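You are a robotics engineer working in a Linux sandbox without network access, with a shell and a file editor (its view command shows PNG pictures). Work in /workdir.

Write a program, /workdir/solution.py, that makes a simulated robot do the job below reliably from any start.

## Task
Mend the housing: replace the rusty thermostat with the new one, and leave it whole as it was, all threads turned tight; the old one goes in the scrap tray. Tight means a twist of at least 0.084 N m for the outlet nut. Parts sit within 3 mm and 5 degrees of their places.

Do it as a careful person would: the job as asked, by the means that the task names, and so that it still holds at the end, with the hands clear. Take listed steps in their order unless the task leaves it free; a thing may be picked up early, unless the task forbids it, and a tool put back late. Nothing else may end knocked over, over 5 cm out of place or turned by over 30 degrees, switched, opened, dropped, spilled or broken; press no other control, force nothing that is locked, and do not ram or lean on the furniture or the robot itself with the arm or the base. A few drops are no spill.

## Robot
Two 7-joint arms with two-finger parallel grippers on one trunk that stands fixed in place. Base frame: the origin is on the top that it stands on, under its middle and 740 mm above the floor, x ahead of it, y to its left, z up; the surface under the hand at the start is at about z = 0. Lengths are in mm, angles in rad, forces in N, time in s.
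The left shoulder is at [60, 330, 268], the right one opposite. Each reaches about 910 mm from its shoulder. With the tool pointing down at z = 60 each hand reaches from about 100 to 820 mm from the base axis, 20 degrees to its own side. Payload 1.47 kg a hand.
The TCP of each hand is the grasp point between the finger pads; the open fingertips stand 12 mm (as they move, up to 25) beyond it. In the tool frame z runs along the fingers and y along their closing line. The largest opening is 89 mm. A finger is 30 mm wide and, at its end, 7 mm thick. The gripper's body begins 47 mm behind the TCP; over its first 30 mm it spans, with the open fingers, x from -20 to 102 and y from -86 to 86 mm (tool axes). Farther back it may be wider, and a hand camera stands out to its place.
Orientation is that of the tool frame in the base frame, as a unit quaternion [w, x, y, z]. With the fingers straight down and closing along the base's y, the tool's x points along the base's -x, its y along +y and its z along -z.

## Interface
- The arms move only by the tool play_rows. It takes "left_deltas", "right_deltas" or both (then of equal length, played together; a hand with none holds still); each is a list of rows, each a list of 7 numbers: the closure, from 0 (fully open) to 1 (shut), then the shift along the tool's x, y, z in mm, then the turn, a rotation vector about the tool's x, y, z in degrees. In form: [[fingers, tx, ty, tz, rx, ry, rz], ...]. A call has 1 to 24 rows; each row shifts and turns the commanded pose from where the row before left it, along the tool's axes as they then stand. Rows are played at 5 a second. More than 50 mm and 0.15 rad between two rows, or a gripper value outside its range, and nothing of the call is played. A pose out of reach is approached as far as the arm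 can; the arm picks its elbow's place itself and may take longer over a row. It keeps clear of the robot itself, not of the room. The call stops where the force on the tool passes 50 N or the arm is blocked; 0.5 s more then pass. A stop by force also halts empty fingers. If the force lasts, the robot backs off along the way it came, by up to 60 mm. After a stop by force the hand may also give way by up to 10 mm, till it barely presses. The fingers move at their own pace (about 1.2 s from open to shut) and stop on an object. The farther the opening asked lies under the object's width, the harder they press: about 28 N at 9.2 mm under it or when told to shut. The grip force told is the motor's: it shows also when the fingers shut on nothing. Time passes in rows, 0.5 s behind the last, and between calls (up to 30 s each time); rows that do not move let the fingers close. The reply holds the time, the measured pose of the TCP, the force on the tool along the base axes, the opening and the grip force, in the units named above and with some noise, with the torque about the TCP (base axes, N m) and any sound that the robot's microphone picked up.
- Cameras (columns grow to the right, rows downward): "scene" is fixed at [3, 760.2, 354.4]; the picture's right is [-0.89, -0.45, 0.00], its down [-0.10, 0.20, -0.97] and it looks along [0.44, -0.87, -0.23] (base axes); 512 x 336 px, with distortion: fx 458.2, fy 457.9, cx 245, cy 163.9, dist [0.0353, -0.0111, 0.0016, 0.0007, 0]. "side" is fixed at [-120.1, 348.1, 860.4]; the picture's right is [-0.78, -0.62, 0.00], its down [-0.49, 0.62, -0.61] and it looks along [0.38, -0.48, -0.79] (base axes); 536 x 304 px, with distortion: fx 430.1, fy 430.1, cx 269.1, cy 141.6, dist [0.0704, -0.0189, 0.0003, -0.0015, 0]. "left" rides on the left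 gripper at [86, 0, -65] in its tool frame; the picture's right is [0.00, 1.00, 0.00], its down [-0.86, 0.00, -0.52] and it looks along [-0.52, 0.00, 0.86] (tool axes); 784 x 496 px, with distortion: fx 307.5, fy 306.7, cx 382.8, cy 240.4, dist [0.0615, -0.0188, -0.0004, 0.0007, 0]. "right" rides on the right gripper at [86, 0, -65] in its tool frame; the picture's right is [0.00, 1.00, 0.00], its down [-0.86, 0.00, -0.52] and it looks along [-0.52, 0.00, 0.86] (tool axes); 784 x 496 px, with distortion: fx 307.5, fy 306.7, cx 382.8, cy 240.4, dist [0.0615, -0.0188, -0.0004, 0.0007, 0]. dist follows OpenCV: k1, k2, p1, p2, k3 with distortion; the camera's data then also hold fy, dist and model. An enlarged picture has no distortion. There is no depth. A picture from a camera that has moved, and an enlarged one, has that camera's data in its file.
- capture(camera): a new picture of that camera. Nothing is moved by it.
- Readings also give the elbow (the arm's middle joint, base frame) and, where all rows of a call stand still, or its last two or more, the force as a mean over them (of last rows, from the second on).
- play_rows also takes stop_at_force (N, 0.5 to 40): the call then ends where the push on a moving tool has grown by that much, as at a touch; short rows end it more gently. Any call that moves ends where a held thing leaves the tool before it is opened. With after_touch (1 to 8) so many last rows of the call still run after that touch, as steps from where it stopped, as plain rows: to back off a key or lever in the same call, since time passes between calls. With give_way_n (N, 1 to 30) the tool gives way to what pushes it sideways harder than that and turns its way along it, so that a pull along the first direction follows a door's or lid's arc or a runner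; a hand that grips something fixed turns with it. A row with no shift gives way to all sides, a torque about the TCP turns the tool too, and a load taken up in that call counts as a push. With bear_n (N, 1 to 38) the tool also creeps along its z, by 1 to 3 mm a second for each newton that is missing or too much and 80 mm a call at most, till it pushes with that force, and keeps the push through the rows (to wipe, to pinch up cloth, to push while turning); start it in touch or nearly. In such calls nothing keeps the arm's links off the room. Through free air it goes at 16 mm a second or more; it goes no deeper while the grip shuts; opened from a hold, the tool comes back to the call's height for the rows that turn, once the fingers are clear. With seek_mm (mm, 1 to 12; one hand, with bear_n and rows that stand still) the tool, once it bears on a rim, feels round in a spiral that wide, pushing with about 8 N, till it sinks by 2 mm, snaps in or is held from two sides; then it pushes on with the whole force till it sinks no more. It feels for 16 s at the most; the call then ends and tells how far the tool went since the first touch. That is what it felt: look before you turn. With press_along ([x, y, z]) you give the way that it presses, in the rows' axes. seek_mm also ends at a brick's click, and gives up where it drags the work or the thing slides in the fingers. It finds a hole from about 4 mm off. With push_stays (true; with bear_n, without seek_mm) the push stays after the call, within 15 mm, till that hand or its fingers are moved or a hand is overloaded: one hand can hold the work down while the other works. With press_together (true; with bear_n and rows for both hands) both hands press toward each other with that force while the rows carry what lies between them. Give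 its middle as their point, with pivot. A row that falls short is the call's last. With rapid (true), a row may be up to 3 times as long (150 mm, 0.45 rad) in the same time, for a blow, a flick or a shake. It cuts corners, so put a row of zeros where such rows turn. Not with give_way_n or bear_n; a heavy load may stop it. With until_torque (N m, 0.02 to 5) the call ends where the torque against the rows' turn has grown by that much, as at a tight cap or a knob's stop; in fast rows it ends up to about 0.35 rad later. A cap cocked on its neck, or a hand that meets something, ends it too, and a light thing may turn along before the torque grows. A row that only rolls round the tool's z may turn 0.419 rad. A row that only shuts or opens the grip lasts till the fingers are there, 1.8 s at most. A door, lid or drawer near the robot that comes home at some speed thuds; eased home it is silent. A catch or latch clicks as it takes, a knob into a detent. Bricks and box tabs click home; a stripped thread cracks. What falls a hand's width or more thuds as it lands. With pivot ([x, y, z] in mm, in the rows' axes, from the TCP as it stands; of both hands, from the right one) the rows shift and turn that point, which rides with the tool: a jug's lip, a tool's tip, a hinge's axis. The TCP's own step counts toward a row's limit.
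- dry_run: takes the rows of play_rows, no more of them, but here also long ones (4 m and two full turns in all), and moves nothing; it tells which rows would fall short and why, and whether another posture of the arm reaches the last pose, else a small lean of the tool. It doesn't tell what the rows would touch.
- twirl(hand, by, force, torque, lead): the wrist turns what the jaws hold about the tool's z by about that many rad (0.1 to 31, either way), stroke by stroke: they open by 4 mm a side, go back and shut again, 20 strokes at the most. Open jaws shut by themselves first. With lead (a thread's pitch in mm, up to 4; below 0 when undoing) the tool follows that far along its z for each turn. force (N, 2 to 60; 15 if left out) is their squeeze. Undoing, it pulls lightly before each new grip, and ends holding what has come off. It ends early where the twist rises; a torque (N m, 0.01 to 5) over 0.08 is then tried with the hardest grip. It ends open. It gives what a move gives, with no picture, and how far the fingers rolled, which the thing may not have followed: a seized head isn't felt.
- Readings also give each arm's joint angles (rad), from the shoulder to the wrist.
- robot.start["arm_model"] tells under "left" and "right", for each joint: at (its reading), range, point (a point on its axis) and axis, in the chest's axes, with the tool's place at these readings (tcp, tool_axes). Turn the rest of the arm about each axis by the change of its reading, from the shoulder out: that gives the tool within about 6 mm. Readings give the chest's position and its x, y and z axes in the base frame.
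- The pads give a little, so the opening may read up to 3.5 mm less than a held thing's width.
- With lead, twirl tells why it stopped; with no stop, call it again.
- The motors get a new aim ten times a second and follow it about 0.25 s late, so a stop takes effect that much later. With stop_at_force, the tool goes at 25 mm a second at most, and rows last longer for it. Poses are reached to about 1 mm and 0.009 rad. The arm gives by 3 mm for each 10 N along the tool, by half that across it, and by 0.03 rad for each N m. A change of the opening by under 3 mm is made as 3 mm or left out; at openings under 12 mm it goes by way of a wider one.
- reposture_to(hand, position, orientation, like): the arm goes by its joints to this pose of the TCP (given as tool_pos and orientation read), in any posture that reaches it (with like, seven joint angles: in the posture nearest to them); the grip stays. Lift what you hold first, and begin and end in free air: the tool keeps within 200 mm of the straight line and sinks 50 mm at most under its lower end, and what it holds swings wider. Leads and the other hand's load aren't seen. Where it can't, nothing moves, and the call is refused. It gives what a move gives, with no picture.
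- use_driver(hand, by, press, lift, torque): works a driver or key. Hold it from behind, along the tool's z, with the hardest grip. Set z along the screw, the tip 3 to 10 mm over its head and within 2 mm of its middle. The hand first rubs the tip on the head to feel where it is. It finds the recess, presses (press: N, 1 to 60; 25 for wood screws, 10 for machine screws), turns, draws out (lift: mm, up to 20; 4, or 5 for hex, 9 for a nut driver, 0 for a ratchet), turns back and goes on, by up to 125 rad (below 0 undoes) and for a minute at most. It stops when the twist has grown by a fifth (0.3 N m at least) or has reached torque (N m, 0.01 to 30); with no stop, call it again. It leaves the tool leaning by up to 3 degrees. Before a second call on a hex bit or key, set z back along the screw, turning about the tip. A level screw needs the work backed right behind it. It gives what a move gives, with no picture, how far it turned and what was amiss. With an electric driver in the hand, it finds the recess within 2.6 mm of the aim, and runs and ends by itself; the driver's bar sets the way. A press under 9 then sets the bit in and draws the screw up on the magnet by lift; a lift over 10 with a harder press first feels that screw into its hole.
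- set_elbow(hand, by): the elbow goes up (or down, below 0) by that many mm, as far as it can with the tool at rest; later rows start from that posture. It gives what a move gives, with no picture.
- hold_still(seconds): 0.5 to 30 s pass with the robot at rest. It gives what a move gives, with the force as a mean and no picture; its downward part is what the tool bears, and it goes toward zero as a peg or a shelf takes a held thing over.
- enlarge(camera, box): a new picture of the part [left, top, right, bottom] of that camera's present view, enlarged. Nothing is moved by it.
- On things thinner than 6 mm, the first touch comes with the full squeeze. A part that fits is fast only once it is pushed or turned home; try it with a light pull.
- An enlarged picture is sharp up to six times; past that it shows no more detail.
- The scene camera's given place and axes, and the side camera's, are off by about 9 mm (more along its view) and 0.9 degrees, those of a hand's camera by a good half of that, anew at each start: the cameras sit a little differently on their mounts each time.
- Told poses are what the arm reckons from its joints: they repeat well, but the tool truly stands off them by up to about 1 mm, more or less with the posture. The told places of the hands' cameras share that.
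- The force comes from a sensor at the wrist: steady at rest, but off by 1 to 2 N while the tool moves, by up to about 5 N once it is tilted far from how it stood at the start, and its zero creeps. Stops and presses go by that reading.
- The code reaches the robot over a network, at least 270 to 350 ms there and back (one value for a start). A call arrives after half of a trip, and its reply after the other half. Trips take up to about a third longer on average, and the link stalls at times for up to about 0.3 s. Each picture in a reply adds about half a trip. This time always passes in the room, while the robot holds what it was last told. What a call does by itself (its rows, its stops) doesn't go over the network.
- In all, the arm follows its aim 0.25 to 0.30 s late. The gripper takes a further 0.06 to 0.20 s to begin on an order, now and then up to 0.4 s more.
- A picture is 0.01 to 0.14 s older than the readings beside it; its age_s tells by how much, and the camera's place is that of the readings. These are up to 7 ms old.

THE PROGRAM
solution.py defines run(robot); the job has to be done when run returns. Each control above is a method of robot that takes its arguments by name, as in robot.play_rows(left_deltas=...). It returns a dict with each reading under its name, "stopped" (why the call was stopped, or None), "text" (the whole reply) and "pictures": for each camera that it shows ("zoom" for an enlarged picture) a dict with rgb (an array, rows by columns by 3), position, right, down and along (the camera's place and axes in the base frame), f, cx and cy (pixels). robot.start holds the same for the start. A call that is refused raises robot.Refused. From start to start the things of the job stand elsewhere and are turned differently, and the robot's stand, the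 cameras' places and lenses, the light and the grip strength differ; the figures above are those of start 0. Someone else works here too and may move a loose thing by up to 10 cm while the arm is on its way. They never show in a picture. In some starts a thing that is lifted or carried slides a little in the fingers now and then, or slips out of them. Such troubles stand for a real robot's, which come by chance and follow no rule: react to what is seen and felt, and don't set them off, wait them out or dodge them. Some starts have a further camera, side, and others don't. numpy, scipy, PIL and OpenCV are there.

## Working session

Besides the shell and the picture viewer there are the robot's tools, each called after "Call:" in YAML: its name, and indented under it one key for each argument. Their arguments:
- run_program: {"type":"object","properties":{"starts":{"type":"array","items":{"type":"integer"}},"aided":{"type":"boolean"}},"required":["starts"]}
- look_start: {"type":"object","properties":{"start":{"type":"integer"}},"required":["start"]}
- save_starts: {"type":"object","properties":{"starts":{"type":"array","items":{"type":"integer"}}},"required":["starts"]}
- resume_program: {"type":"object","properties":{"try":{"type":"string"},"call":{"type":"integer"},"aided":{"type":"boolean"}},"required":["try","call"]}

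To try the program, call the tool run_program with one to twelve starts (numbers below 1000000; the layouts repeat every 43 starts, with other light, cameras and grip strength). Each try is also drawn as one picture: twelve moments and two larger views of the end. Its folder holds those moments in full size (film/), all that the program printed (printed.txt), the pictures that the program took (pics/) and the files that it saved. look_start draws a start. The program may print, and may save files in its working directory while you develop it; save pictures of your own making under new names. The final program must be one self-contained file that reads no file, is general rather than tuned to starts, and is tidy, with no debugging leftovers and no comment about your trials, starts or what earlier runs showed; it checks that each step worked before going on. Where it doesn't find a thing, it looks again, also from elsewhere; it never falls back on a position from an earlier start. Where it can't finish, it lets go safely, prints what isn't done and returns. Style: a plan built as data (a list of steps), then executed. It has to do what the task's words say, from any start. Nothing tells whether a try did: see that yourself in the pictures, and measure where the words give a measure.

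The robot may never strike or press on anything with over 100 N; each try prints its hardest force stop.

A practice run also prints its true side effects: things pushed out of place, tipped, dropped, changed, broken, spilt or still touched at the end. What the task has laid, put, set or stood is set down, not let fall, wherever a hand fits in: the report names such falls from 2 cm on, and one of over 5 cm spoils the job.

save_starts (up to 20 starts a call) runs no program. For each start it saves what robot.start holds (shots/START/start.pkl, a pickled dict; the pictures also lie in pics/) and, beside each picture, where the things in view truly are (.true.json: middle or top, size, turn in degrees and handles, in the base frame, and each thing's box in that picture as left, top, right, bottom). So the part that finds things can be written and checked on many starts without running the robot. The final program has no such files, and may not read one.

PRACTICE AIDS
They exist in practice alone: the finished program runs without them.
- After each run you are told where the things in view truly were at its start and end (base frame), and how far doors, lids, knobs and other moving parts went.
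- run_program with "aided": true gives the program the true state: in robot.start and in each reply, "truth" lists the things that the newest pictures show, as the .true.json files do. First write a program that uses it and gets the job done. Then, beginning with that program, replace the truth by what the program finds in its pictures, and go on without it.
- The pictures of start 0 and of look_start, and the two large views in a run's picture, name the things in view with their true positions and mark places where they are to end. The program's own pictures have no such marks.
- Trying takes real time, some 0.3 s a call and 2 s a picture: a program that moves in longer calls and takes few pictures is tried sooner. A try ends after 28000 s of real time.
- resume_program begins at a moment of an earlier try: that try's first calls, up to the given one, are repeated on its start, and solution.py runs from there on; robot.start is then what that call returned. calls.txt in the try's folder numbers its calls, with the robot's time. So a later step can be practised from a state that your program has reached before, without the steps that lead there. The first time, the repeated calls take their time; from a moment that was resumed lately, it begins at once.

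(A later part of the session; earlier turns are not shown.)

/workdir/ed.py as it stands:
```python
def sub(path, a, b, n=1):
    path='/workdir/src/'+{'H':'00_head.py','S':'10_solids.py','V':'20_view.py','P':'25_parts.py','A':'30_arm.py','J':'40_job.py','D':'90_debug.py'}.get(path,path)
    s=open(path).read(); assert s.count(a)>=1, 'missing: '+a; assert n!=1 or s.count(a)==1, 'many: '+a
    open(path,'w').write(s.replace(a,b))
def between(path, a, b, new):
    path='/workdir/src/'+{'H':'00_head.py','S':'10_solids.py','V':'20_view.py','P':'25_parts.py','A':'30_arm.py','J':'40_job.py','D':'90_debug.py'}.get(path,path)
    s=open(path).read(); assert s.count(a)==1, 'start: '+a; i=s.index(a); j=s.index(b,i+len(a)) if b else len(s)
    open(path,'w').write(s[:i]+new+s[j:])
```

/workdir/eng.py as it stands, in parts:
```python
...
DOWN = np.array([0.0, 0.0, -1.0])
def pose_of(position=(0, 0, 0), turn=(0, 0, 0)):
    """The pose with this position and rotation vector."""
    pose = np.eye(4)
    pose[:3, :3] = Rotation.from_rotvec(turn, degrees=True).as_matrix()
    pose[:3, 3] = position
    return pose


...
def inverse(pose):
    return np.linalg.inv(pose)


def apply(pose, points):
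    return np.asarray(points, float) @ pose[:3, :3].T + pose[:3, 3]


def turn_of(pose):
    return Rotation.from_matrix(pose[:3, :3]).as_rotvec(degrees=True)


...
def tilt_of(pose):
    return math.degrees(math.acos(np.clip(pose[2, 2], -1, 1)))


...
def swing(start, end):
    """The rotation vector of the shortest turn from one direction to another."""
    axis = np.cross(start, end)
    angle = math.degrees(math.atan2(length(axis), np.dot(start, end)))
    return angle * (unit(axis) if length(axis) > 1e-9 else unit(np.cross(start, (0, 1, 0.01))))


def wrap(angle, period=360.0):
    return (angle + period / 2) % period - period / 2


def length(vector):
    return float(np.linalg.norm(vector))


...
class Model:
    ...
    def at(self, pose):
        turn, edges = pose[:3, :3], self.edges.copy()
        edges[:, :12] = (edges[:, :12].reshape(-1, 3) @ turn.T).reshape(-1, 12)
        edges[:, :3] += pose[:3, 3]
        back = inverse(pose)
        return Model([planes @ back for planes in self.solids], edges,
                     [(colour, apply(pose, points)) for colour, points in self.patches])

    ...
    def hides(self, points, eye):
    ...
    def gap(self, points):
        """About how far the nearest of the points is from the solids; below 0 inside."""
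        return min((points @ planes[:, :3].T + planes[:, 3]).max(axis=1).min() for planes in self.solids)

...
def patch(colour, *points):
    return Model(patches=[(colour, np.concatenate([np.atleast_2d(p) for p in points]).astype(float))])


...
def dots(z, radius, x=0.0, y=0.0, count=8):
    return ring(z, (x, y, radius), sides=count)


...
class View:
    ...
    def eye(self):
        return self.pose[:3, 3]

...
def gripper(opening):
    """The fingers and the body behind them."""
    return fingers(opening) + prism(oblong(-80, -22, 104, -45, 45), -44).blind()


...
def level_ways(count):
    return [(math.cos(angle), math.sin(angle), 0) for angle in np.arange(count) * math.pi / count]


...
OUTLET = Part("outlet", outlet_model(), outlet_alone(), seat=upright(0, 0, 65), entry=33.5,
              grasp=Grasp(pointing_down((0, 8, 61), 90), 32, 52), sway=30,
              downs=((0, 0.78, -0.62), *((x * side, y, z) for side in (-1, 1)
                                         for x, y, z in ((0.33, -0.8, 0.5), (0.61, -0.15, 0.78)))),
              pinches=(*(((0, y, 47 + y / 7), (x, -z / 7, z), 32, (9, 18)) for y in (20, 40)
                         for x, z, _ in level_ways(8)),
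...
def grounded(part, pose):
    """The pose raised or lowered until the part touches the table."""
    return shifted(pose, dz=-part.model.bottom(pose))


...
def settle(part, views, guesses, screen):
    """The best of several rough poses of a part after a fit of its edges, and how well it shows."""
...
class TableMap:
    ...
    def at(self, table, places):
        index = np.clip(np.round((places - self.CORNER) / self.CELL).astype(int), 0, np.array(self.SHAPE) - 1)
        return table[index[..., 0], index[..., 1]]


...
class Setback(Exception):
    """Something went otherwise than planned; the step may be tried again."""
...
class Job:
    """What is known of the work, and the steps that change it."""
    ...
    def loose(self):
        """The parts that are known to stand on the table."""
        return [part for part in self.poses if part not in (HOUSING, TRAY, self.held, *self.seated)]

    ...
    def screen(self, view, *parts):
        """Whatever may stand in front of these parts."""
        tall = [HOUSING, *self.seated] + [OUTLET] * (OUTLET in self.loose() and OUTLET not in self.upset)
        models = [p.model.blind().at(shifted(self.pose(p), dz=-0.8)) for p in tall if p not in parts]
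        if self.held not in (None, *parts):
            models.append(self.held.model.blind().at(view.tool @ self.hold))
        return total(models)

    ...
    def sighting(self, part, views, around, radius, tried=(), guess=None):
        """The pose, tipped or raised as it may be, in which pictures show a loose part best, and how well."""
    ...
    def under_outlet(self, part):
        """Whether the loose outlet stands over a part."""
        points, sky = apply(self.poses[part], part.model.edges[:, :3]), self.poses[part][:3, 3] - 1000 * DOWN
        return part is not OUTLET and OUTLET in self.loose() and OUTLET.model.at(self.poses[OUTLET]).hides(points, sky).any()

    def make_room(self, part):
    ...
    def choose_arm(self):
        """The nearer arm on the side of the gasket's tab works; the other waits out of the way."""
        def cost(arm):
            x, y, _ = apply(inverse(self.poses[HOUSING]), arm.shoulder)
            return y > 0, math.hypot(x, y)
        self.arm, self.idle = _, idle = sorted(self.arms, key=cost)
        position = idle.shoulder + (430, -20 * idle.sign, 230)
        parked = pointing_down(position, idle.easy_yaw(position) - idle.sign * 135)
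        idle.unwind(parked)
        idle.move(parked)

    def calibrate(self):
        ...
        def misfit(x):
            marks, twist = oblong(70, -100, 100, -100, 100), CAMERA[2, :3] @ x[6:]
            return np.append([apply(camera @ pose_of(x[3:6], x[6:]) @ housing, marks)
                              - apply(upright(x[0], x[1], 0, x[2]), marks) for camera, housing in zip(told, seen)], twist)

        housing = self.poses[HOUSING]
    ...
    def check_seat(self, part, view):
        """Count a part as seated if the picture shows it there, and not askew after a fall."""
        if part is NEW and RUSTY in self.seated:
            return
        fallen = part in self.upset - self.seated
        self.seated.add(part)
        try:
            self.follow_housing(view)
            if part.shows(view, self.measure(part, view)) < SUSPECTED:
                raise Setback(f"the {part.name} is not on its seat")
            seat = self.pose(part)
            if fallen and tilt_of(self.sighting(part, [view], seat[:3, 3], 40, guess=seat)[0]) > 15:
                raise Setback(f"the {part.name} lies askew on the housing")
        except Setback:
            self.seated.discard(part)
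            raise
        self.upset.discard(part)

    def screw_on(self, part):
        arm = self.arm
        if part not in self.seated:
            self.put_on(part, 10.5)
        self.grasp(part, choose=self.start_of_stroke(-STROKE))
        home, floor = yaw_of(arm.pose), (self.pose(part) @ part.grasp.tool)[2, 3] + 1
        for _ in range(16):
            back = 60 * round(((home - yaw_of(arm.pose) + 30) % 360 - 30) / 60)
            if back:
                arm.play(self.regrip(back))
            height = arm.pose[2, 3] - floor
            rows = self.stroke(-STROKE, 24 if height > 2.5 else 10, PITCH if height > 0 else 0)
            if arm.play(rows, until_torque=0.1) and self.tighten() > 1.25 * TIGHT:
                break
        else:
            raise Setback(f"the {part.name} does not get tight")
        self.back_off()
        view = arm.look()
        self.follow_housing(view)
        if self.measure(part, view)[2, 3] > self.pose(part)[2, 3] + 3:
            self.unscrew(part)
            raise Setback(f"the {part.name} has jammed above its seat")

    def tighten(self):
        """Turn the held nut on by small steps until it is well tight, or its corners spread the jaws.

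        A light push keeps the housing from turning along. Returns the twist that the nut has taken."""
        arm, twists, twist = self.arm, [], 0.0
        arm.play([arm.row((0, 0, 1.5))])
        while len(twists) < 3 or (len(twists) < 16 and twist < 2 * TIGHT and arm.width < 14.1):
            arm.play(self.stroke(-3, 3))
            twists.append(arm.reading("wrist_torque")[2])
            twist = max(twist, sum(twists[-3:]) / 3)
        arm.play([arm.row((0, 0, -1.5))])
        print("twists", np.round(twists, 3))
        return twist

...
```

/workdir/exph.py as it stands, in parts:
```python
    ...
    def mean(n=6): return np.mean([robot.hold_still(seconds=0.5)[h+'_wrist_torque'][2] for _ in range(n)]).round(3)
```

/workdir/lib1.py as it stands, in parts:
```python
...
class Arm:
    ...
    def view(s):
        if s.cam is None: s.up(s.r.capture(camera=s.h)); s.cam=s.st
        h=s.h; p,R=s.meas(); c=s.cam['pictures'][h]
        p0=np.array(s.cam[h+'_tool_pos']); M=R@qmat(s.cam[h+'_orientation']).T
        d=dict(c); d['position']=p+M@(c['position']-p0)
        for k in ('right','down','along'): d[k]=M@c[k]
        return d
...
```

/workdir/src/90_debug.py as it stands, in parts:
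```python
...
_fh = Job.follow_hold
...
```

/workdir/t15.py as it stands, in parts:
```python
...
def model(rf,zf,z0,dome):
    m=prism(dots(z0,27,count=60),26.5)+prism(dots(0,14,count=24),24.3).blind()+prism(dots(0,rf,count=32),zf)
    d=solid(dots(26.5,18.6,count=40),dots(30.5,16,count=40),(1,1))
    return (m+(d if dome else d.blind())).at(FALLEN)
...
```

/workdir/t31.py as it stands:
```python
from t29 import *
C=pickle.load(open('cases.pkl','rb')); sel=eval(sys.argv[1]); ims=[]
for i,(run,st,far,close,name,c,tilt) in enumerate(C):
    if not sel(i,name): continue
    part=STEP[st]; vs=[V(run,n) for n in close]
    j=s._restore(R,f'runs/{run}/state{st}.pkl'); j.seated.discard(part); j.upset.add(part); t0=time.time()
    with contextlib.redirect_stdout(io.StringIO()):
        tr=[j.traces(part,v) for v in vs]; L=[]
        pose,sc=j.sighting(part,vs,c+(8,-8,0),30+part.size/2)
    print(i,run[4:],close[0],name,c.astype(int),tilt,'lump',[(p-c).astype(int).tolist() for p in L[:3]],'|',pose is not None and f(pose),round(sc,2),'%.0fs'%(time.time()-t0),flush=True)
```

```bash
cd /workdir; cat t47.py; echo ------; cat t48.py; echo ------; cat t29.py; echo -----; cat x4.py; echo ----; cat mk.sh; echo; cat src/90_debug.py
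```

```text
from t29 import *
import os
C=pickle.load(open('cases.pkl','rb')); run,st,far,close,name,c,tilt=C[8]; ims=[]; part=STEP[st]
j=s._restore(R,f'runs/{run}/state{st}.pkl'); j.seated.discard(part); vs=[V(run,n) for n in close]
with contextlib.redirect_stdout(io.StringIO()): p,sc=j.sighting(part,vs,c,35)
print(f(p))
sheet([draw(v,[(part.model,p)],pad=15) for v in vs])
def chk(run,st,n,part):
    j=s._restore(R,f'runs/{run}/state{st}.pkl'); j.seated.discard(part); j.upset.add(part); j.held=None
    with contextlib.redirect_stdout(io.StringIO()):
        try: j.check_seat(part,V(run,n)); r='seated'
        except s.Setback as e: r=str(e)
    print(run,n,part.name,r,flush=True)
chk('041_start140',9,192,s.NEW)
for d in sorted(glob.glob('runs/038_start*'))[:4]:
    run=d[5:]; log=open(d+'/log.txt').read()
    steps={int(m[1]):int(m[2]) for m in re.finditer(r'=== STEP (\d+) .* after call (\d+)',log)}
    ns=sorted(int(os.path.basename(p)[1:-4]) for p in glob.glob(f'{d}/v*.pkl'))
    for st,part in ((6,s.OUTLET),(7,s.GASKET)): chk(run,st,min(n for n in ns if n>steps[st]),part)
    chk(run,8,[n for n in ns if n>steps[8]][1],s.RUSTY)
    chk(run,10,max(n for n in ns if n<=steps[10]),s.NEW)
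------
from t29 import *
ims=[]
for run,st,n,part in (('038_start115',8,141,s.RUSTY),('038_start20',7,143,s.GASKET),('038_start31',7,135,s.GASKET),('041_start140',9,192,s.NEW)):
    j=s._restore(R,f'runs/{run}/state{st}.pkl'); v=V(run,n); j.seated.add(part)
    with contextlib.redirect_stdout(io.StringIO()):
        j.follow_housing(v); seat=j.pose(part); a=j.sighting(part,[v],seat[:3,3],40); b=s.settle(part,[v],[seat],j.screen(v,part)); m=j.measure(part,v); c=s.fit(part.model,m,[v],(1,1,1,.2,.2,5),j.screen(v,part),(3,2,2))
    print(run,part.name,f(a[0]),round(a[1],2),'seat',f(b[0]),round(b[1],2),f(c[0]),round(c[1],2)); ims+= [draw(v,[(part.model,a[0])]),draw(v,[(part.model,b[0])])]
sheet(ims,4)
------
# offline: lumps in the look-out pictures and sighting in the close pairs after each drop
from dv import *
import solution as s, re, glob, io, contextlib, time, sys
class R: start=None
KEY={'first nut':'nut','second nut':'nut','outlet':'water','gasket':'gasket','rusty thermostat':'rusty','new thermostat':'new th'}
STEP={3:s.NEW,4:s.NUTS[0],5:s.NUTS[1],6:s.OUTLET,7:s.GASKET,8:s.RUSTY,9:s.NEW,10:s.GASKET,11:s.OUTLET,12:s.NUTS[0],13:s.NUTS[1]}
def cases(pattern):
    for d in sorted(glob.glob(f'runs/{pattern}')):
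        run=d[5:]; st=None; who=''; far=[]; close=[]; done=set()
        for l in open(d+'/log.txt'):
            if m:=re.match(r'=== STEP (\d+)',l): st=int(m[1]); far=[]; close=[]
            elif m:=re.match(r' *[\d.]+ #\d+ \w (\S+)',l): who=m[1]
            elif l.startswith('setback'): far=[]; close=[]
            elif m:=re.match(r' +#(\d+) look',l):
                if 'close_look' in who or 'close_views' in who:
                    close.append(int(m[1]))
                    if len(close)==2: yield run,st,list(far),close; close=[]
                elif 'search' in who: far.append(int(m[1]))
if __name__=='__main__':
  seen=set(); ims=[]
  for run,st,far,close in cases(sys.argv[1]):
    part=STEP[st]; vs=[V(run,n) for n in close]; mid=(vs[0].tool[:3,3]+vs[1].tool[:3,3])/2
    T=[t for t in vs[0].truth if KEY[part.name] in t['name'] and 'centre' in t]
    if not T: continue
    t=min(T,key=lambda t:length(np.array(t['centre'][:2])-mid[:2])); c=np.array(t['centre'],float)
    key=(run,part.name,tuple((c//8).astype(int)))
    if length(c[:2]-mid[:2])>75 or key in seen: continue
    seen.add(key)
    j=s._restore(R,f'runs/{run}/state{st}.pkl'); j.seated.discard(part); j.upset.add(part); t0=time.time()
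    with contextlib.redirect_stdout(io.StringIO()):
        fv=[V(run,n) for n in far[:2]]; tr=[j.traces(part,v) for v in fv]
        rank=[[round(length(p[:2]-c[:2])) for p in j.lumps(part,tr[:k+1],fv[0].tool[:3,3],(130,220)[k])] for k in range(len(tr))]
        t1=time.time(); pose,sc=j.sighting(part,vs,c+(8,-8,0))
    print(run[4:],close[0],part.name,'true',c.astype(int),t['tilt'],'|',pose is not None and f(pose),round(sc,2),'lumps',rank,'%.0f+%.0fs'%(t1-t0,time.time()-t1),flush=True)
-----
_D = dict(left=None, step=None, job=None, todo=None, rnd=None)
_lift0 = Job.lift
def _lift(self, part, height):
    _lift0(self, part, height)
    if _D['step'] in _D['todo'] and (part is not OUTLET or height == 14 or _D['step'] == 11):
        _D['left'] = int(_D['rnd'].integers(4, 34)); _D['job'] = self
Job.lift = _lift
_play1 = Arm.play
def _play2(self, rows, **o):
    job = _D['job']
    if _S['t'] > _LIMIT: raise KeyboardInterrupt
    if _D['left'] is None or job.held is None or 'peel' in _who() and 'lift' in _who() or rows[0][0] < 1:
        if job and job.held is None: _D['left'] = None
        return _play1(self, rows, **o)
    if _D['left'] >= len(rows):
        _D['left'] -= len(rows); return _play1(self, rows, **o)
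    k = _D['left']; _D['left'] = None; _D['todo'].discard(_D['step'])
    c = float(np.clip(1 - (job.grasped.width + 12) / FULL_OPENING, 0, 1))
    _play1(self, rows[:k] + [[c] + r[1:] for r in rows[k:k + 3]] + [[c] + [0] * 6] * 2 + [self.row()], **o); _play1(self, [self.row()])
    print('TESTDROP', job.held.name, _f(job.pose(job.held)))
    return 'test drop'
Arm.play = _play2
_attempt1 = attempt
def attempt(job, *step):
    if _D['todo'] is None:
        s = int(os.getcwd().split('start')[-1]) if 'start' in os.getcwd() else int(abs(job.arms[0].command[0, 3]) * 10)
        _D['rnd'] = np.random.default_rng(s); _D['todo'] = set(_D['rnd'].choice(_STEPS, _NDROP, replace=False).tolist()); print('TODO', _D['todo'])
    _D['step'] = [s[0] for s in PLAN].index(step[0]); _D['left'] = None
    return _attempt1(job, *step)
_LIMIT = 1650; _STEPS = [4, 5, 6, 7, 8, 9, 10, 11, 12, 13]; _NDROP = 4
----
# usage: sh mk.sh [final | 'python lines']
cat src/00_head.py src/10_solids.py src/20_view.py src/25_parts.py src/30_arm.py src/40_job.py > eng.py
if [ "$1" = final ]; then cp eng.py solution.py; else cat eng.py src/90_debug.py > solution.py; printf '%s\n' "$1" >> solution.py; fi
python3 -c "import solution"



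# ================================================================ development harness
import pickle, os, sys, time, traceback, inspect
np.set_printoptions(suppress=True, precision=2, linewidth=200)
_ALL = {p.name: p for p in (HOUSING, TRAY, *NUTS, OUTLET, GASKET, RUSTY, NEW)}
_S = dict(calls=0, t=0.0, pics=0, truth=[])
def _f(p): return f"[{p[0,3]:.1f} {p[1,3]:.1f} {p[2,3]:.1f} y{yaw_of(p):.1f} t{min(tilt_of(p),180-tilt_of(p)) if tilt_of(p)>150 else tilt_of(p):.1f}]"
class _Rob:
    def __init__(s, r): s._r = r; s.start = r.start; s.Refused = r.Refused
    def __getattr__(s, n):
        f = getattr(s._r, n)
        def g(**k):
            _S['calls'] += 1
            rep = f(**k)
            if n == 'dry_run': print('       dry', len(list(k.values())[0]), rep['text'][:150].replace('\n', ' '))
            elif n not in ('play_rows', 'capture', 'hold_still'): print(f"{rep.get('time', 0):6.1f} #{_S['calls']} {n} {k} ->", {q: rep.get(f"{k.get('hand')}_{q}") for q in ('tool_pos', 'elbow', 'wrist_torque', 'gripper_width')}, *[l[:300] for l in rep['text'].split('\n') if not l.startswith(('left_', 'right_', 'chest', 'time'))])
            _S['t'] = rep.get('time', _S['t']); _S['truth'] = rep.get('truth', _S['truth']); _S['last'] = rep
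            return rep
        return g
def _who(n=2):
    return '<'.join(fr.function for fr in inspect.stack(0)[1:8] if not fr.function.startswith('_') and fr.function not in ('attempt','run','<genexpr>','<listcomp>'))[:40]
_play = Arm.play
def _dplay(self, rows, **o):
    r = _play(self, rows, **o)
    ex = [l[:130] for l in _S['last']['text'].split('\n') if not l.startswith(('left_', 'right_', 'chest', 'time', 'hardest')) and 'joints allow' not in l]
    print(f"{_S['t']:6.1f} #{_S['calls']} {self.side[0]} {_who():28s} {_f(self.pose)} told-cmd {self.told()[:3,3]-self.command[:3,3]} F {self.reading('wrist_force')} Tz {self.reading('wrist_torque')[2]} w {self.width} q3,7 {math.degrees(self.reading('joint angles')[2]):.0f} {math.degrees(self.reading('joint angles')[6]):.0f}", *ex)
    return r
Arm.play = _dplay
_look = Arm.look
def _dlook(self, free=True):
    v = _look(self, free); _S['pics'] += 1; v.n = _S['calls']
    pic = dict(_S['last']['pictures'][self.side]); pic['rgb'] = cv2.imencode('.png', np.asarray(pic['rgb']))[1]
    pickle.dump(dict(pic=pic, pose=v.pose, tool=v.tool, w=self.width, truth=_S['truth']), open(f"v{v.n}.pkl", 'wb'))
    print(f"       #{v.n} look err {self.error}", ' '.join(f"<{t['name']} {t['centre']} {t['yaw']} {t['tilt']}>" for t in _S['truth'] if 'centre' in t and not any(k in t['name'] for k in ('leaflet', 'board', 'tray'))))
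    return v
Arm.look = _dlook
_fit = fit; _FITS = []
def fit(model, pose, views, spread, screen=Model(), reaches=(14, 6, 3, 2, 2)):
    p, s = _fit(model, pose, views, spread, screen, reaches)
    if len(reaches) > 3:
        name = next((k for k, q in _ALL.items() if q.model is model), 'model')
        print(f"           fit {name} {_f(p)} sup {s:.2f} moved {p[:3,3]-pose[:3,3]}")
        _FITS.append((views[0].n, name, p, s, pose))
    return p, s
def _state(job):
    enc = lambda d: {k.name: v for k, v in d.items()}
    st = {k: v for k, v in job.__dict__.items() if k not in ('arms', 'arm', 'idle', 'table', 'poses', 'scores', 'seated', 'held', 'upset', 'grasped')}
    return dict(rest=st, arms=[{k: v for k, v in a.__dict__.items() if k != 'robot'} for a in job.arms], arm=job.arm and job.arm.side,
                table=job.table.__dict__, poses=enc(job.poses), scores=enc(job.scores), seated=[p.name for p in job.seated], held=job.held and job.held.name, calls=_S['calls'], upset=[p.name for p in job.upset], grasped=job.grasped and dict(job.grasped.__dict__))
def _restore(robot, path):
    st = pickle.load(open(path, 'rb')); job = Job.__new__(Job); job.__dict__.update(st['rest'])
    job.arms = []
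    for d in st['arms']:
        a = Arm.__new__(Arm); a.__dict__.update(d); a.robot = robot; job.arms.append(a)
    job.arm = next((a for a in job.arms if a.side == st['arm']), None)
    job.idle = next((a for a in job.arms if a.side != st['arm']), None)
    job.table = TableMap(); job.table.__dict__.update(st['table'])
    job.poses = {_ALL[k]: v for k, v in st['poses'].items() if k in _ALL}; job.scores = {_ALL[k]: v for k, v in st['scores'].items() if k in _ALL}
    job.seated = {_ALL[k] for k in st['seated']}; job.held = _ALL.get(st['held']); _S['calls'] = st['calls']
    job.upset = {_ALL[k] for k in st.get('upset', [])}; job.__dict__.setdefault('balks', []); job.grasped = Grasp(**st['grasped']) if st.get('grasped') else None
    return job
_fh = Job.follow_hold
def _dfh(self, view):
    h = self.hold; _fh(self, view); d = inverse(h) @ self.hold
    if length(d[:3, 3]) > 2 or length(turn_of(d)) > 3: print('SLIDE', self.held.name, d[:3, 3], turn_of(d))
Job.follow_hold = _dfh
_attempt = attempt
def attempt(job, *step):
    i = [s[0] for s in PLAN].index(step[0])
    pickle.dump(_state(job), open(f'state{i}.pkl', 'wb'))
    print(f"=== STEP {i} {step[0]} after call {_S['calls']} t {_S['t']} cpu {time.process_time():.0f}")
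    if i >= _STOP:
        if _EXPERIMENT: _EXPERIMENT(job)
        raise KeyboardInterrupt
    r = _attempt(job, *step)
    if i == 2: print('MOUNT', job.arm.mount[:3, 3], turn_of(job.arm.mount), _f(job.poses[HOUSING]), {k.name: (_f(job.poses[k]), round(v, 2)) for k, v in job.scores.items()})
    return r
_run = run
def run(robot):
    global Job
    robot = _Rob(robot); out = sys.stdout; sys.stdout = open('log.txt', 'w', buffering=1)
    try:
        if _RESUME:
            job = _restore(robot, _RESUME[0]); _S['job'] = job
            if _EXPERIMENT: _EXPERIMENT(job)
            else:
                for step in PLAN[_RESUME[1]:]:
                    if not attempt(job, *step): print('NOT DONE'); break
        else: _run(robot)
    except KeyboardInterrupt: print('STOPPED HERE', _S['calls'])
    except Exception: traceback.print_exc(file=sys.stdout)
    pickle.dump(_FITS, open('fits.pkl', 'wb')); print('END', _S['t'], _S['calls'], 'pics', _S['pics'], 'cpu', time.process_time())
    sys.stdout = out; L = open('log.txt').read().split('\n')
    print('\n'.join([l[:120] for l in L if l.startswith(('setback', 'NOT DONE', 'END', 'STOPPED', 'SLIDE')) or 'Error' in l][-5:]))
def _drop(job, speed=(0, 0, 0)):
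    """Let the held thing fall while the hand moves at that speed (mm a row, base axes)."""
    arm = job.arm; local = np.array(speed, float) @ arm.command[:3, :3]; rows = [arm.row(local)] * 2
    arm.opening = min(job.grasped.width + 14, FULL_OPENING); rows += [arm.row(local)] * 3 + [arm.row()] * 2
    arm.play(rows); arm.grip(0)
def _tr(job, key):
    v = job.arm.look(); return v, [(t['centre'], t['yaw'], t['tilt'], t['size']) for t in _S['truth'] if key in t['name'] and 'centre' in t]
_STOP = 99; _RESUME = None; _EXPERIMENT = None
def _slipped(part, step, call, last=99):
    def go(job):
        _S['calls'] = call
        arm = job.arm; arm.readings.update(arm.robot.start); arm.command = arm.told(); arm.error = np.zeros(6); arm.opening = 0
        job.seated.discard(part); job.held, job.hold, job.grasped = part, inverse(part.grasp.tool), part.grasp
        try: job.check_hold()
        except Setback as e:
            print('setback', e)
            job.recover(e, part)
        for s in PLAN[step:last + 1]:
            if not attempt(job, *s): print('NOT DONE'); break
    return go
```

```bash
cd /workdir; cat > e.py <<'EOF'
from ed import *
sub('J','''            seat = self.pose(part)
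            if fallen and tilt_of(self.sighting(part, [view], seat[:3, 3], 40, guess=seat)[0]) > 15:
                raise Setback(f"the {part.name} lies askew on the housing")
''','''            if fallen and self.lies_askew(part, view):
                raise Setback(f"the {part.name} lies askew on the housing")
''')
sub('J','''    def screw_on(self, part):
''','''    def lies_askew(self, part, view):
        """Whether a tipped pose explains a picture clearly better than the seat does."""
        seat = self.pose(part)
        _, seated = settle(part, [view], [seat], self.screen(view, part))
        pose, tipped = self.sighting(part, [view], seat[:3, 3], 40)
        return tipped > seated + 0.2 and tilt_of(pose) > 15

    def screw_on(self, part):
''')
sub('D','''    h = self.hold; _fh(self, view); d = inverse(h) @ self.hold
    if length(d[:3, 3]) > 2 or length(turn_of(d)) > 3: print('SLIDE', self.held.name, d[:3, 3], turn_of(d))
''','''    h = self.hold; r = _fh(self, view); d = inverse(h) @ self.hold
    if length(d[:3, 3]) > 2 or length(turn_of(d)) > 3: print('SLIDE', self.held.name, d[:3, 3], turn_of(d))
    return r
''')
EOF
python3 e.py && sh mk.sh '' && time python3 t47.py
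```

```text
[282.9 -2.3 16.8 y23.5 t90.0]
041_start140 192 new thermostat the new thermostat lies askew on the housing
038_start115 83 outlet seated
038_start115 119 gasket seated
038_start115 141 rusty thermostat seated
038_start115 180 new thermostat seated
038_start20 111 outlet seated
038_start20 143 gasket seated
038_start20 165 rusty thermostat seated
038_start20 213 new thermostat seated
038_start31 107 outlet seated
038_start31 135 gasket seated
038_start31 157 rusty thermostat seated
038_start31 198 new thermostat seated
038_start50 89 outlet seated
038_start50 123 gasket seated
038_start50 145 rusty thermostat seated
038_start50 188 new thermostat seated
real	2m18.236s
user	2m45.838s
sys	0m0.988s
```

```bash
cd /workdir; cat > e.py <<'EOF'
from ed import *
sub('J','''        print("twists", np.round(twists, 3))
''','')
sub('J','''        self.arm, self.idle = _, idle = sorted(self.arms, key=cost)
        position = idle.shoulder + (430, -20 * idle.sign, 230)
''','''        self.arm, self.idle = sorted(self.arms, key=cost)
        idle = self.idle
        position = idle.shoulder + (430, -20 * idle.sign, 230)
''')
sub('D','''_attempt = attempt
''','''_tg = Job.tighten
def _dtg(self):
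    r = _tg(self); print('twists', round(r, 3), 'w', self.arm.width); return r
Job.tighten = _dtg
_attempt = attempt
''')
EOF
python3 e.py && sh mk.sh '' && awk 'length>120{print FILENAME":"FNR": "length": "$0}' src/[0-4]*.py; cat sb.py
```

```text
src/10_solids.py:158: 123:             + patch("table", dots(0, 14, count=4)) + patch("table", [(0, 44, 0), (0, 54, 0), (-23, -48, 0), (23, -48, 0)]))
src/20_view.py:219: 122:         edges = cv2.Canny((1000 * x).astype(np.int16), (1000 * y).astype(np.int16), 150, 350, L2gradient=True) * self.near
src/20_view.py:220: 122:         ways, scale = np.degrees(np.arctan2(x, -y)), view.focal[0] / ((points.mean(axis=0) - view.eye) @ view.pose[:3, 2])
src/20_view.py:221: 122:         gaps = [cv2.distanceTransform(((edges == 0) | (abs(wrap(ways - way, 180)) > 20)).astype(np.uint8), cv2.DIST_L2, 3)
src/25_parts.py:52: 123:                 pinches=(*(((0, 0, 5.3), way, 14, (4.5,)) for way in level_ways(6)), ((0, 0, 5.2), (0, 0, 1), 10.3, (4,))))
src/25_parts.py:81: 124:                        *((apply(upright(0, 0, 0, turn), (0, 26, 1.5)), apply(upright(0, 0, 0, turn), (0, 1, 0)), 19, (2.8,))
src/25_parts.py:94: 128:     return [np.eye(4)] + [grounded(part, pose_of(turn=swing(down, DOWN)) @ upright(0, 0, 0, turn) @ pose_of(-part.model.middle))
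src/40_job.py:329: 126:             gaps += [gripper(opening).gap(local), (np.linalg.norm(local[:, None] - balls[:, :3], axis=2) - balls[:, 3]).min()]
src/40_job.py:378: 121:         return sorted((upright(*spot, 0, start + turn) @ rest for turn in range(-180, 180, 15)), key=merit, reverse=True)
src/40_job.py:473: 125:         return part is not OUTLET and OUTLET in self.loose() and OUTLET.model.at(self.poses[OUTLET]).hides(points, sky).any()
src/40_job.py:649: 122:                               - apply(upright(x[0], x[1], 0, x[2]), marks) for camera, housing in zip(told, seen)], twist)
import sys,re,glob
run=sys.argv[1]
for d in sorted(glob.glob(f'runs/{run}_start*')):
    if len(sys.argv)>2 and d.split('start')[1] not in sys.argv[2:]: continue
    L=open(d+'/log.txt').read().split('\n')
    tw=[[float(x) for x in re.findall(r'-?[\d.]+',l)] for l in L if l.startswith('twists')]
    print('##',d[5:],'twists',[round(max(sum(t[i:i+3])/3 for i in range(len(t)-2)),2) for t in tw])
    for i,l in enumerate(L):
        if l.startswith('setback'):
            key={'nut':'nut','new th':'new th','rusty':'rusty','gasket':'gasket','outlet':'water'}
            k=next((v for a,v in key.items() if a in l.split(')')[0]),'zzz')
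            for x in L[max(0,i-7):i+1]:
                x=re.sub(r'<([a-z]+ [a-z]+) (\[[^>]*)>',lambda m:'<'+m[2].replace('.0','').replace(',','')+'>' if k in m[1] or 'housing' in m[1] else '',x)
                x=re.sub(r'told-cmd \[[^]]*\] | Tz \S+|look err \[[^]]*\]|<travel|<go','',x); print('   ',re.sub(' +',' ',x)[:150])
```

```bash
cd /workdir; cat > e.py <<'EOF'
from ed import *
sub('S','''            + patch("table", dots(0, 14, count=4)) + patch("table", [(0, 44, 0), (0, 54, 0), (-23, -48, 0), (23, -48, 0)]))''',
'''            + patch("table", dots(0, 14, count=4))
            + patch("table", [(0, 44, 0), (0, 54, 0), (-23, -48, 0), (23, -48, 0)]))''')
sub('V','''        edges = cv2.Canny((1000 * x).astype(np.int16), (1000 * y).astype(np.int16), 150, 350, L2gradient=True) * self.near
        ways, scale = np.degrees(np.arctan2(x, -y)), view.focal[0] / ((points.mean(axis=0) - view.eye) @ view.pose[:3, 2])
        gaps = [cv2.distanceTransform(((edges == 0) | (abs(wrap(ways - way, 180)) > 20)).astype(np.uint8), cv2.DIST_L2, 3)
                for way in np.arange(8) * 22.5]
''','''        edges = self.near * cv2.Canny(np.int16(1000 * x), np.int16(1000 * y), 150, 350, L2gradient=True)
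        ways = np.degrees(np.arctan2(x, -y))
        scale = view.focal[0] / ((points.mean(axis=0) - view.eye) @ view.pose[:3, 2])
        gaps = [cv2.distanceTransform(np.uint8((edges == 0) | (abs(wrap(ways - way, 180)) > 20)), cv2.DIST_L2, 3)
                for way in np.arange(8) * 22.5]
''')
sub('P','''                pinches=(*(((0, 0, 5.3), way, 14, (4.5,)) for way in level_ways(6)), ((0, 0, 5.2), (0, 0, 1), 10.3, (4,))))''',
'''                pinches=(*(((0, 0, 5.3), way, 14, (4.5,)) for way in level_ways(6)),
                         ((0, 0, 5.2), (0, 0, 1), 10.3, (4,))))''')
sub('P','''                       *((apply(upright(0, 0, 0, turn), (0, 26, 1.5)), apply(upright(0, 0, 0, turn), (0, 1, 0)), 19, (2.8,))
                         for turn in (0, -29, 29, -151, 151)),''',
'''                       *((apply(turned, (0, 26, 1.5)), turned[:3, 1], 19, (2.8,))
                         for turned in (upright(0, 0, 0, turn) for turn in (0, -29, 29, -151, 151))),''')
sub('P','''    return [np.eye(4)] + [grounded(part, pose_of(turn=swing(down, DOWN)) @ upright(0, 0, 0, turn) @ pose_of(-part.model.middle))
                          for down in part.downs for turn in np.arange(0, 360, part.period if any(down[:2]) else 360)]
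''','''    tipped = [pose_of(turn=swing(down, DOWN)) @ upright(0, 0, 0, turn) @ pose_of(-part.model.middle)
              for down in part.downs for turn in np.arange(0, 360, part.period if any(down[:2]) else 360)]
    return [np.eye(4)] + [grounded(part, pose) for pose in tipped]
''')
sub('J','''            gaps += [gripper(opening).gap(local), (np.linalg.norm(local[:, None] - balls[:, :3], axis=2) - balls[:, 3]).min()]
''','''            gaps.append(gripper(opening).gap(local))
            gaps.append((np.linalg.norm(local[:, None] - balls[:, :3], axis=2) - balls[:, 3]).min())
''')
sub('J','''        return sorted((upright(*spot, 0, start + turn) @ rest for turn in range(-180, 180, 15)), key=merit, reverse=True)
''','''        places = [upright(*spot, 0, start + turn) @ rest for turn in range(-180, 180, 15)]
        return sorted(places, key=merit, reverse=True)
''')
sub('J','''        points, sky = apply(self.poses[part], part.model.edges[:, :3]), self.poses[part][:3, 3] - 1000 * DOWN
        return part is not OUTLET and OUTLET in self.loose() and OUTLET.model.at(self.poses[OUTLET]).hides(points, sky).any()
''','''        if part is OUTLET or OUTLET not in self.loose():
            return False
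        points, sky = apply(self.poses[part], part.model.edges[:, :3]), self.poses[part][:3, 3] - 1000 * DOWN
        return OUTLET.model.at(self.poses[OUTLET]).hides(points, sky).any()
''')
sub('J','''            return np.append([apply(camera @ pose_of(x[3:6], x[6:]) @ housing, marks)
                              - apply(upright(x[0], x[1], 0, x[2]), marks) for camera, housing in zip(told, seen)], twist)
''','''            true, mount = apply(upright(x[0], x[1], 0, x[2]), marks), pose_of(x[3:6], x[6:])
            gaps = [apply(camera @ mount @ housing, marks) - true for camera, housing in zip(told, seen)]
            return np.append(gaps, twist)
''')
EOF
python3 e.py && sh mk.sh '' && awk 'length>120{print FILENAME":"FNR": "length": "$0}' src/[0-4]*.py
sed -i "s/round(max(sum(t\[i:i+3\])\/3 for i in range(len(t)-2)),2) for t in tw/t[0] for t in tw/" sb.py; grep twists sb.py
python3 - <<'EOF'
import ast,re
src=open('/workdir/eng.py').read(); t=ast.parse(src)
names=[n.name for n in ast.walk(t) if isinstance(n,(ast.FunctionDef,ast.ClassDef))]+[x.id for n in t.body if isinstance(n,ast.Assign) for x in ast.walk(n.targets[0]) if isinstance(x,ast.Name)]
print([n for n in names if len(re.findall(r'\b'+n+r'\b',src))<2])
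EOF
cat t35.py; time python3 t31.py 'lambda i,n: i%6==0' 2>&1 | tail -20
```

```text
    tw=[[float(x) for x in re.findall(r'-?[\d.]+',l)] for l in L if l.startswith('twists')]
    print('##',d[5:],'twists',[t[0] for t in tw])
['__add__']
from t29 import *
class R:
    start=None; Refused=Exception
    def dry_run(**k): return {'text':'every row is in reach'}
ims=[]
for run,st,ns in eval(sys.argv[1]):
    part=STEP[st]; vs=[V(run,n) for n in ns]
    j=s._restore(R,f'runs/{run}/state{st}.pkl'); j.seated.discard(part); j.upset.add(part)
    T=[t for t in vs[0].truth if KEY[part.name] in t['name'] and 'centre' in t]; c=np.array(min(T,key=lambda t:length(t['centre'][:2]-vs[0].tool[:2,3]))['centre'],float)
    t0=time.time()
    with contextlib.redirect_stdout(io.StringIO()):
        pose,sc=j.sighting(part,vs,c,30+part.size/2); j.poses[part]=pose; t1=time.time(); m=j.best_move(part)
    print(run,part.name,f(pose),round(sc,2),'%.0f+%.0fs'%(t1-t0,time.time()-t1))
    if m:
        g,place=m; t=pose@g.tool
        print('    w',g.width,'tool',f(t),'lean',round(lean_of(t)),'gap %.1f'%j.clearance(t,g.opening,(part,pose),*j.others(part)),'-> place',f(place),'lean',round(lean_of(place@g.tool)), 'local',f(g.tool))
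        ims.append(draw(vs[0],[(part.model,pose),(s.solid(s.oblong(-12,-15,15,g.opening/2,g.opening/2+7),s.oblong(25,-15,15,g.opening/2,g.opening/2+7))+s.solid(s.oblong(-12,-15,15,-g.opening/2-7,-g.opening/2),s.oblong(25,-15,15,-g.opening/2-7,-g.opening/2)),t)]))
if ims: sheet(ims,3)
0 start130 47 first nut [583 -34   5] 0 lump [] | [582.4 -33.3 0.0 y-62.0 t0.0] 0.88 6s
6 start137 210 gasket [202 -39   9] 9 lump [] | [203.8 -50.7 6.4 y-173.8 t10.1] 0.95 8s
12 start146 304 outlet [526 -86  38] 53 lump [] | [562.7 -78.8 29.0 y115.7 t53.0] 0.69 11s
18 start156 80 second nut [303  66   5] 0 lump [] | [303.9 65.9 -0.5 y-124.9 t0.0] 0.85 7s
24 start158 348 outlet [231 -78  38] 53 lump [] | [240.3 -116.3 28.5 y29.3 t52.9] 0.77 13s
30 start55 258 outlet [ 504 -147   26] 141 lump [] | [533.7 -147.0 51.3 y40.7 t141.3] 0.83 10s
36 start20 23 new thermostat [ 461 -125   22] 64 lump [] | [442.1 -124.8 12.6 y1.0 t62.7] 0.69 10s
real	1m6.218s
user	1m28.288s
sys	0m0.853s
```

```bash
cd /workdir; rm -rf src_042; cp -r src src_042; sh mk.sh "$(cat x4.py; echo '_NDROP = 3')"; tail -3 solution.py
```

```text
    return _attempt1(job, *step)
_LIMIT = 1650; _STEPS = [4, 5, 6, 7, 8, 9, 10, 11, 12, 13]; _NDROP = 4
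_NDROP = 3
```

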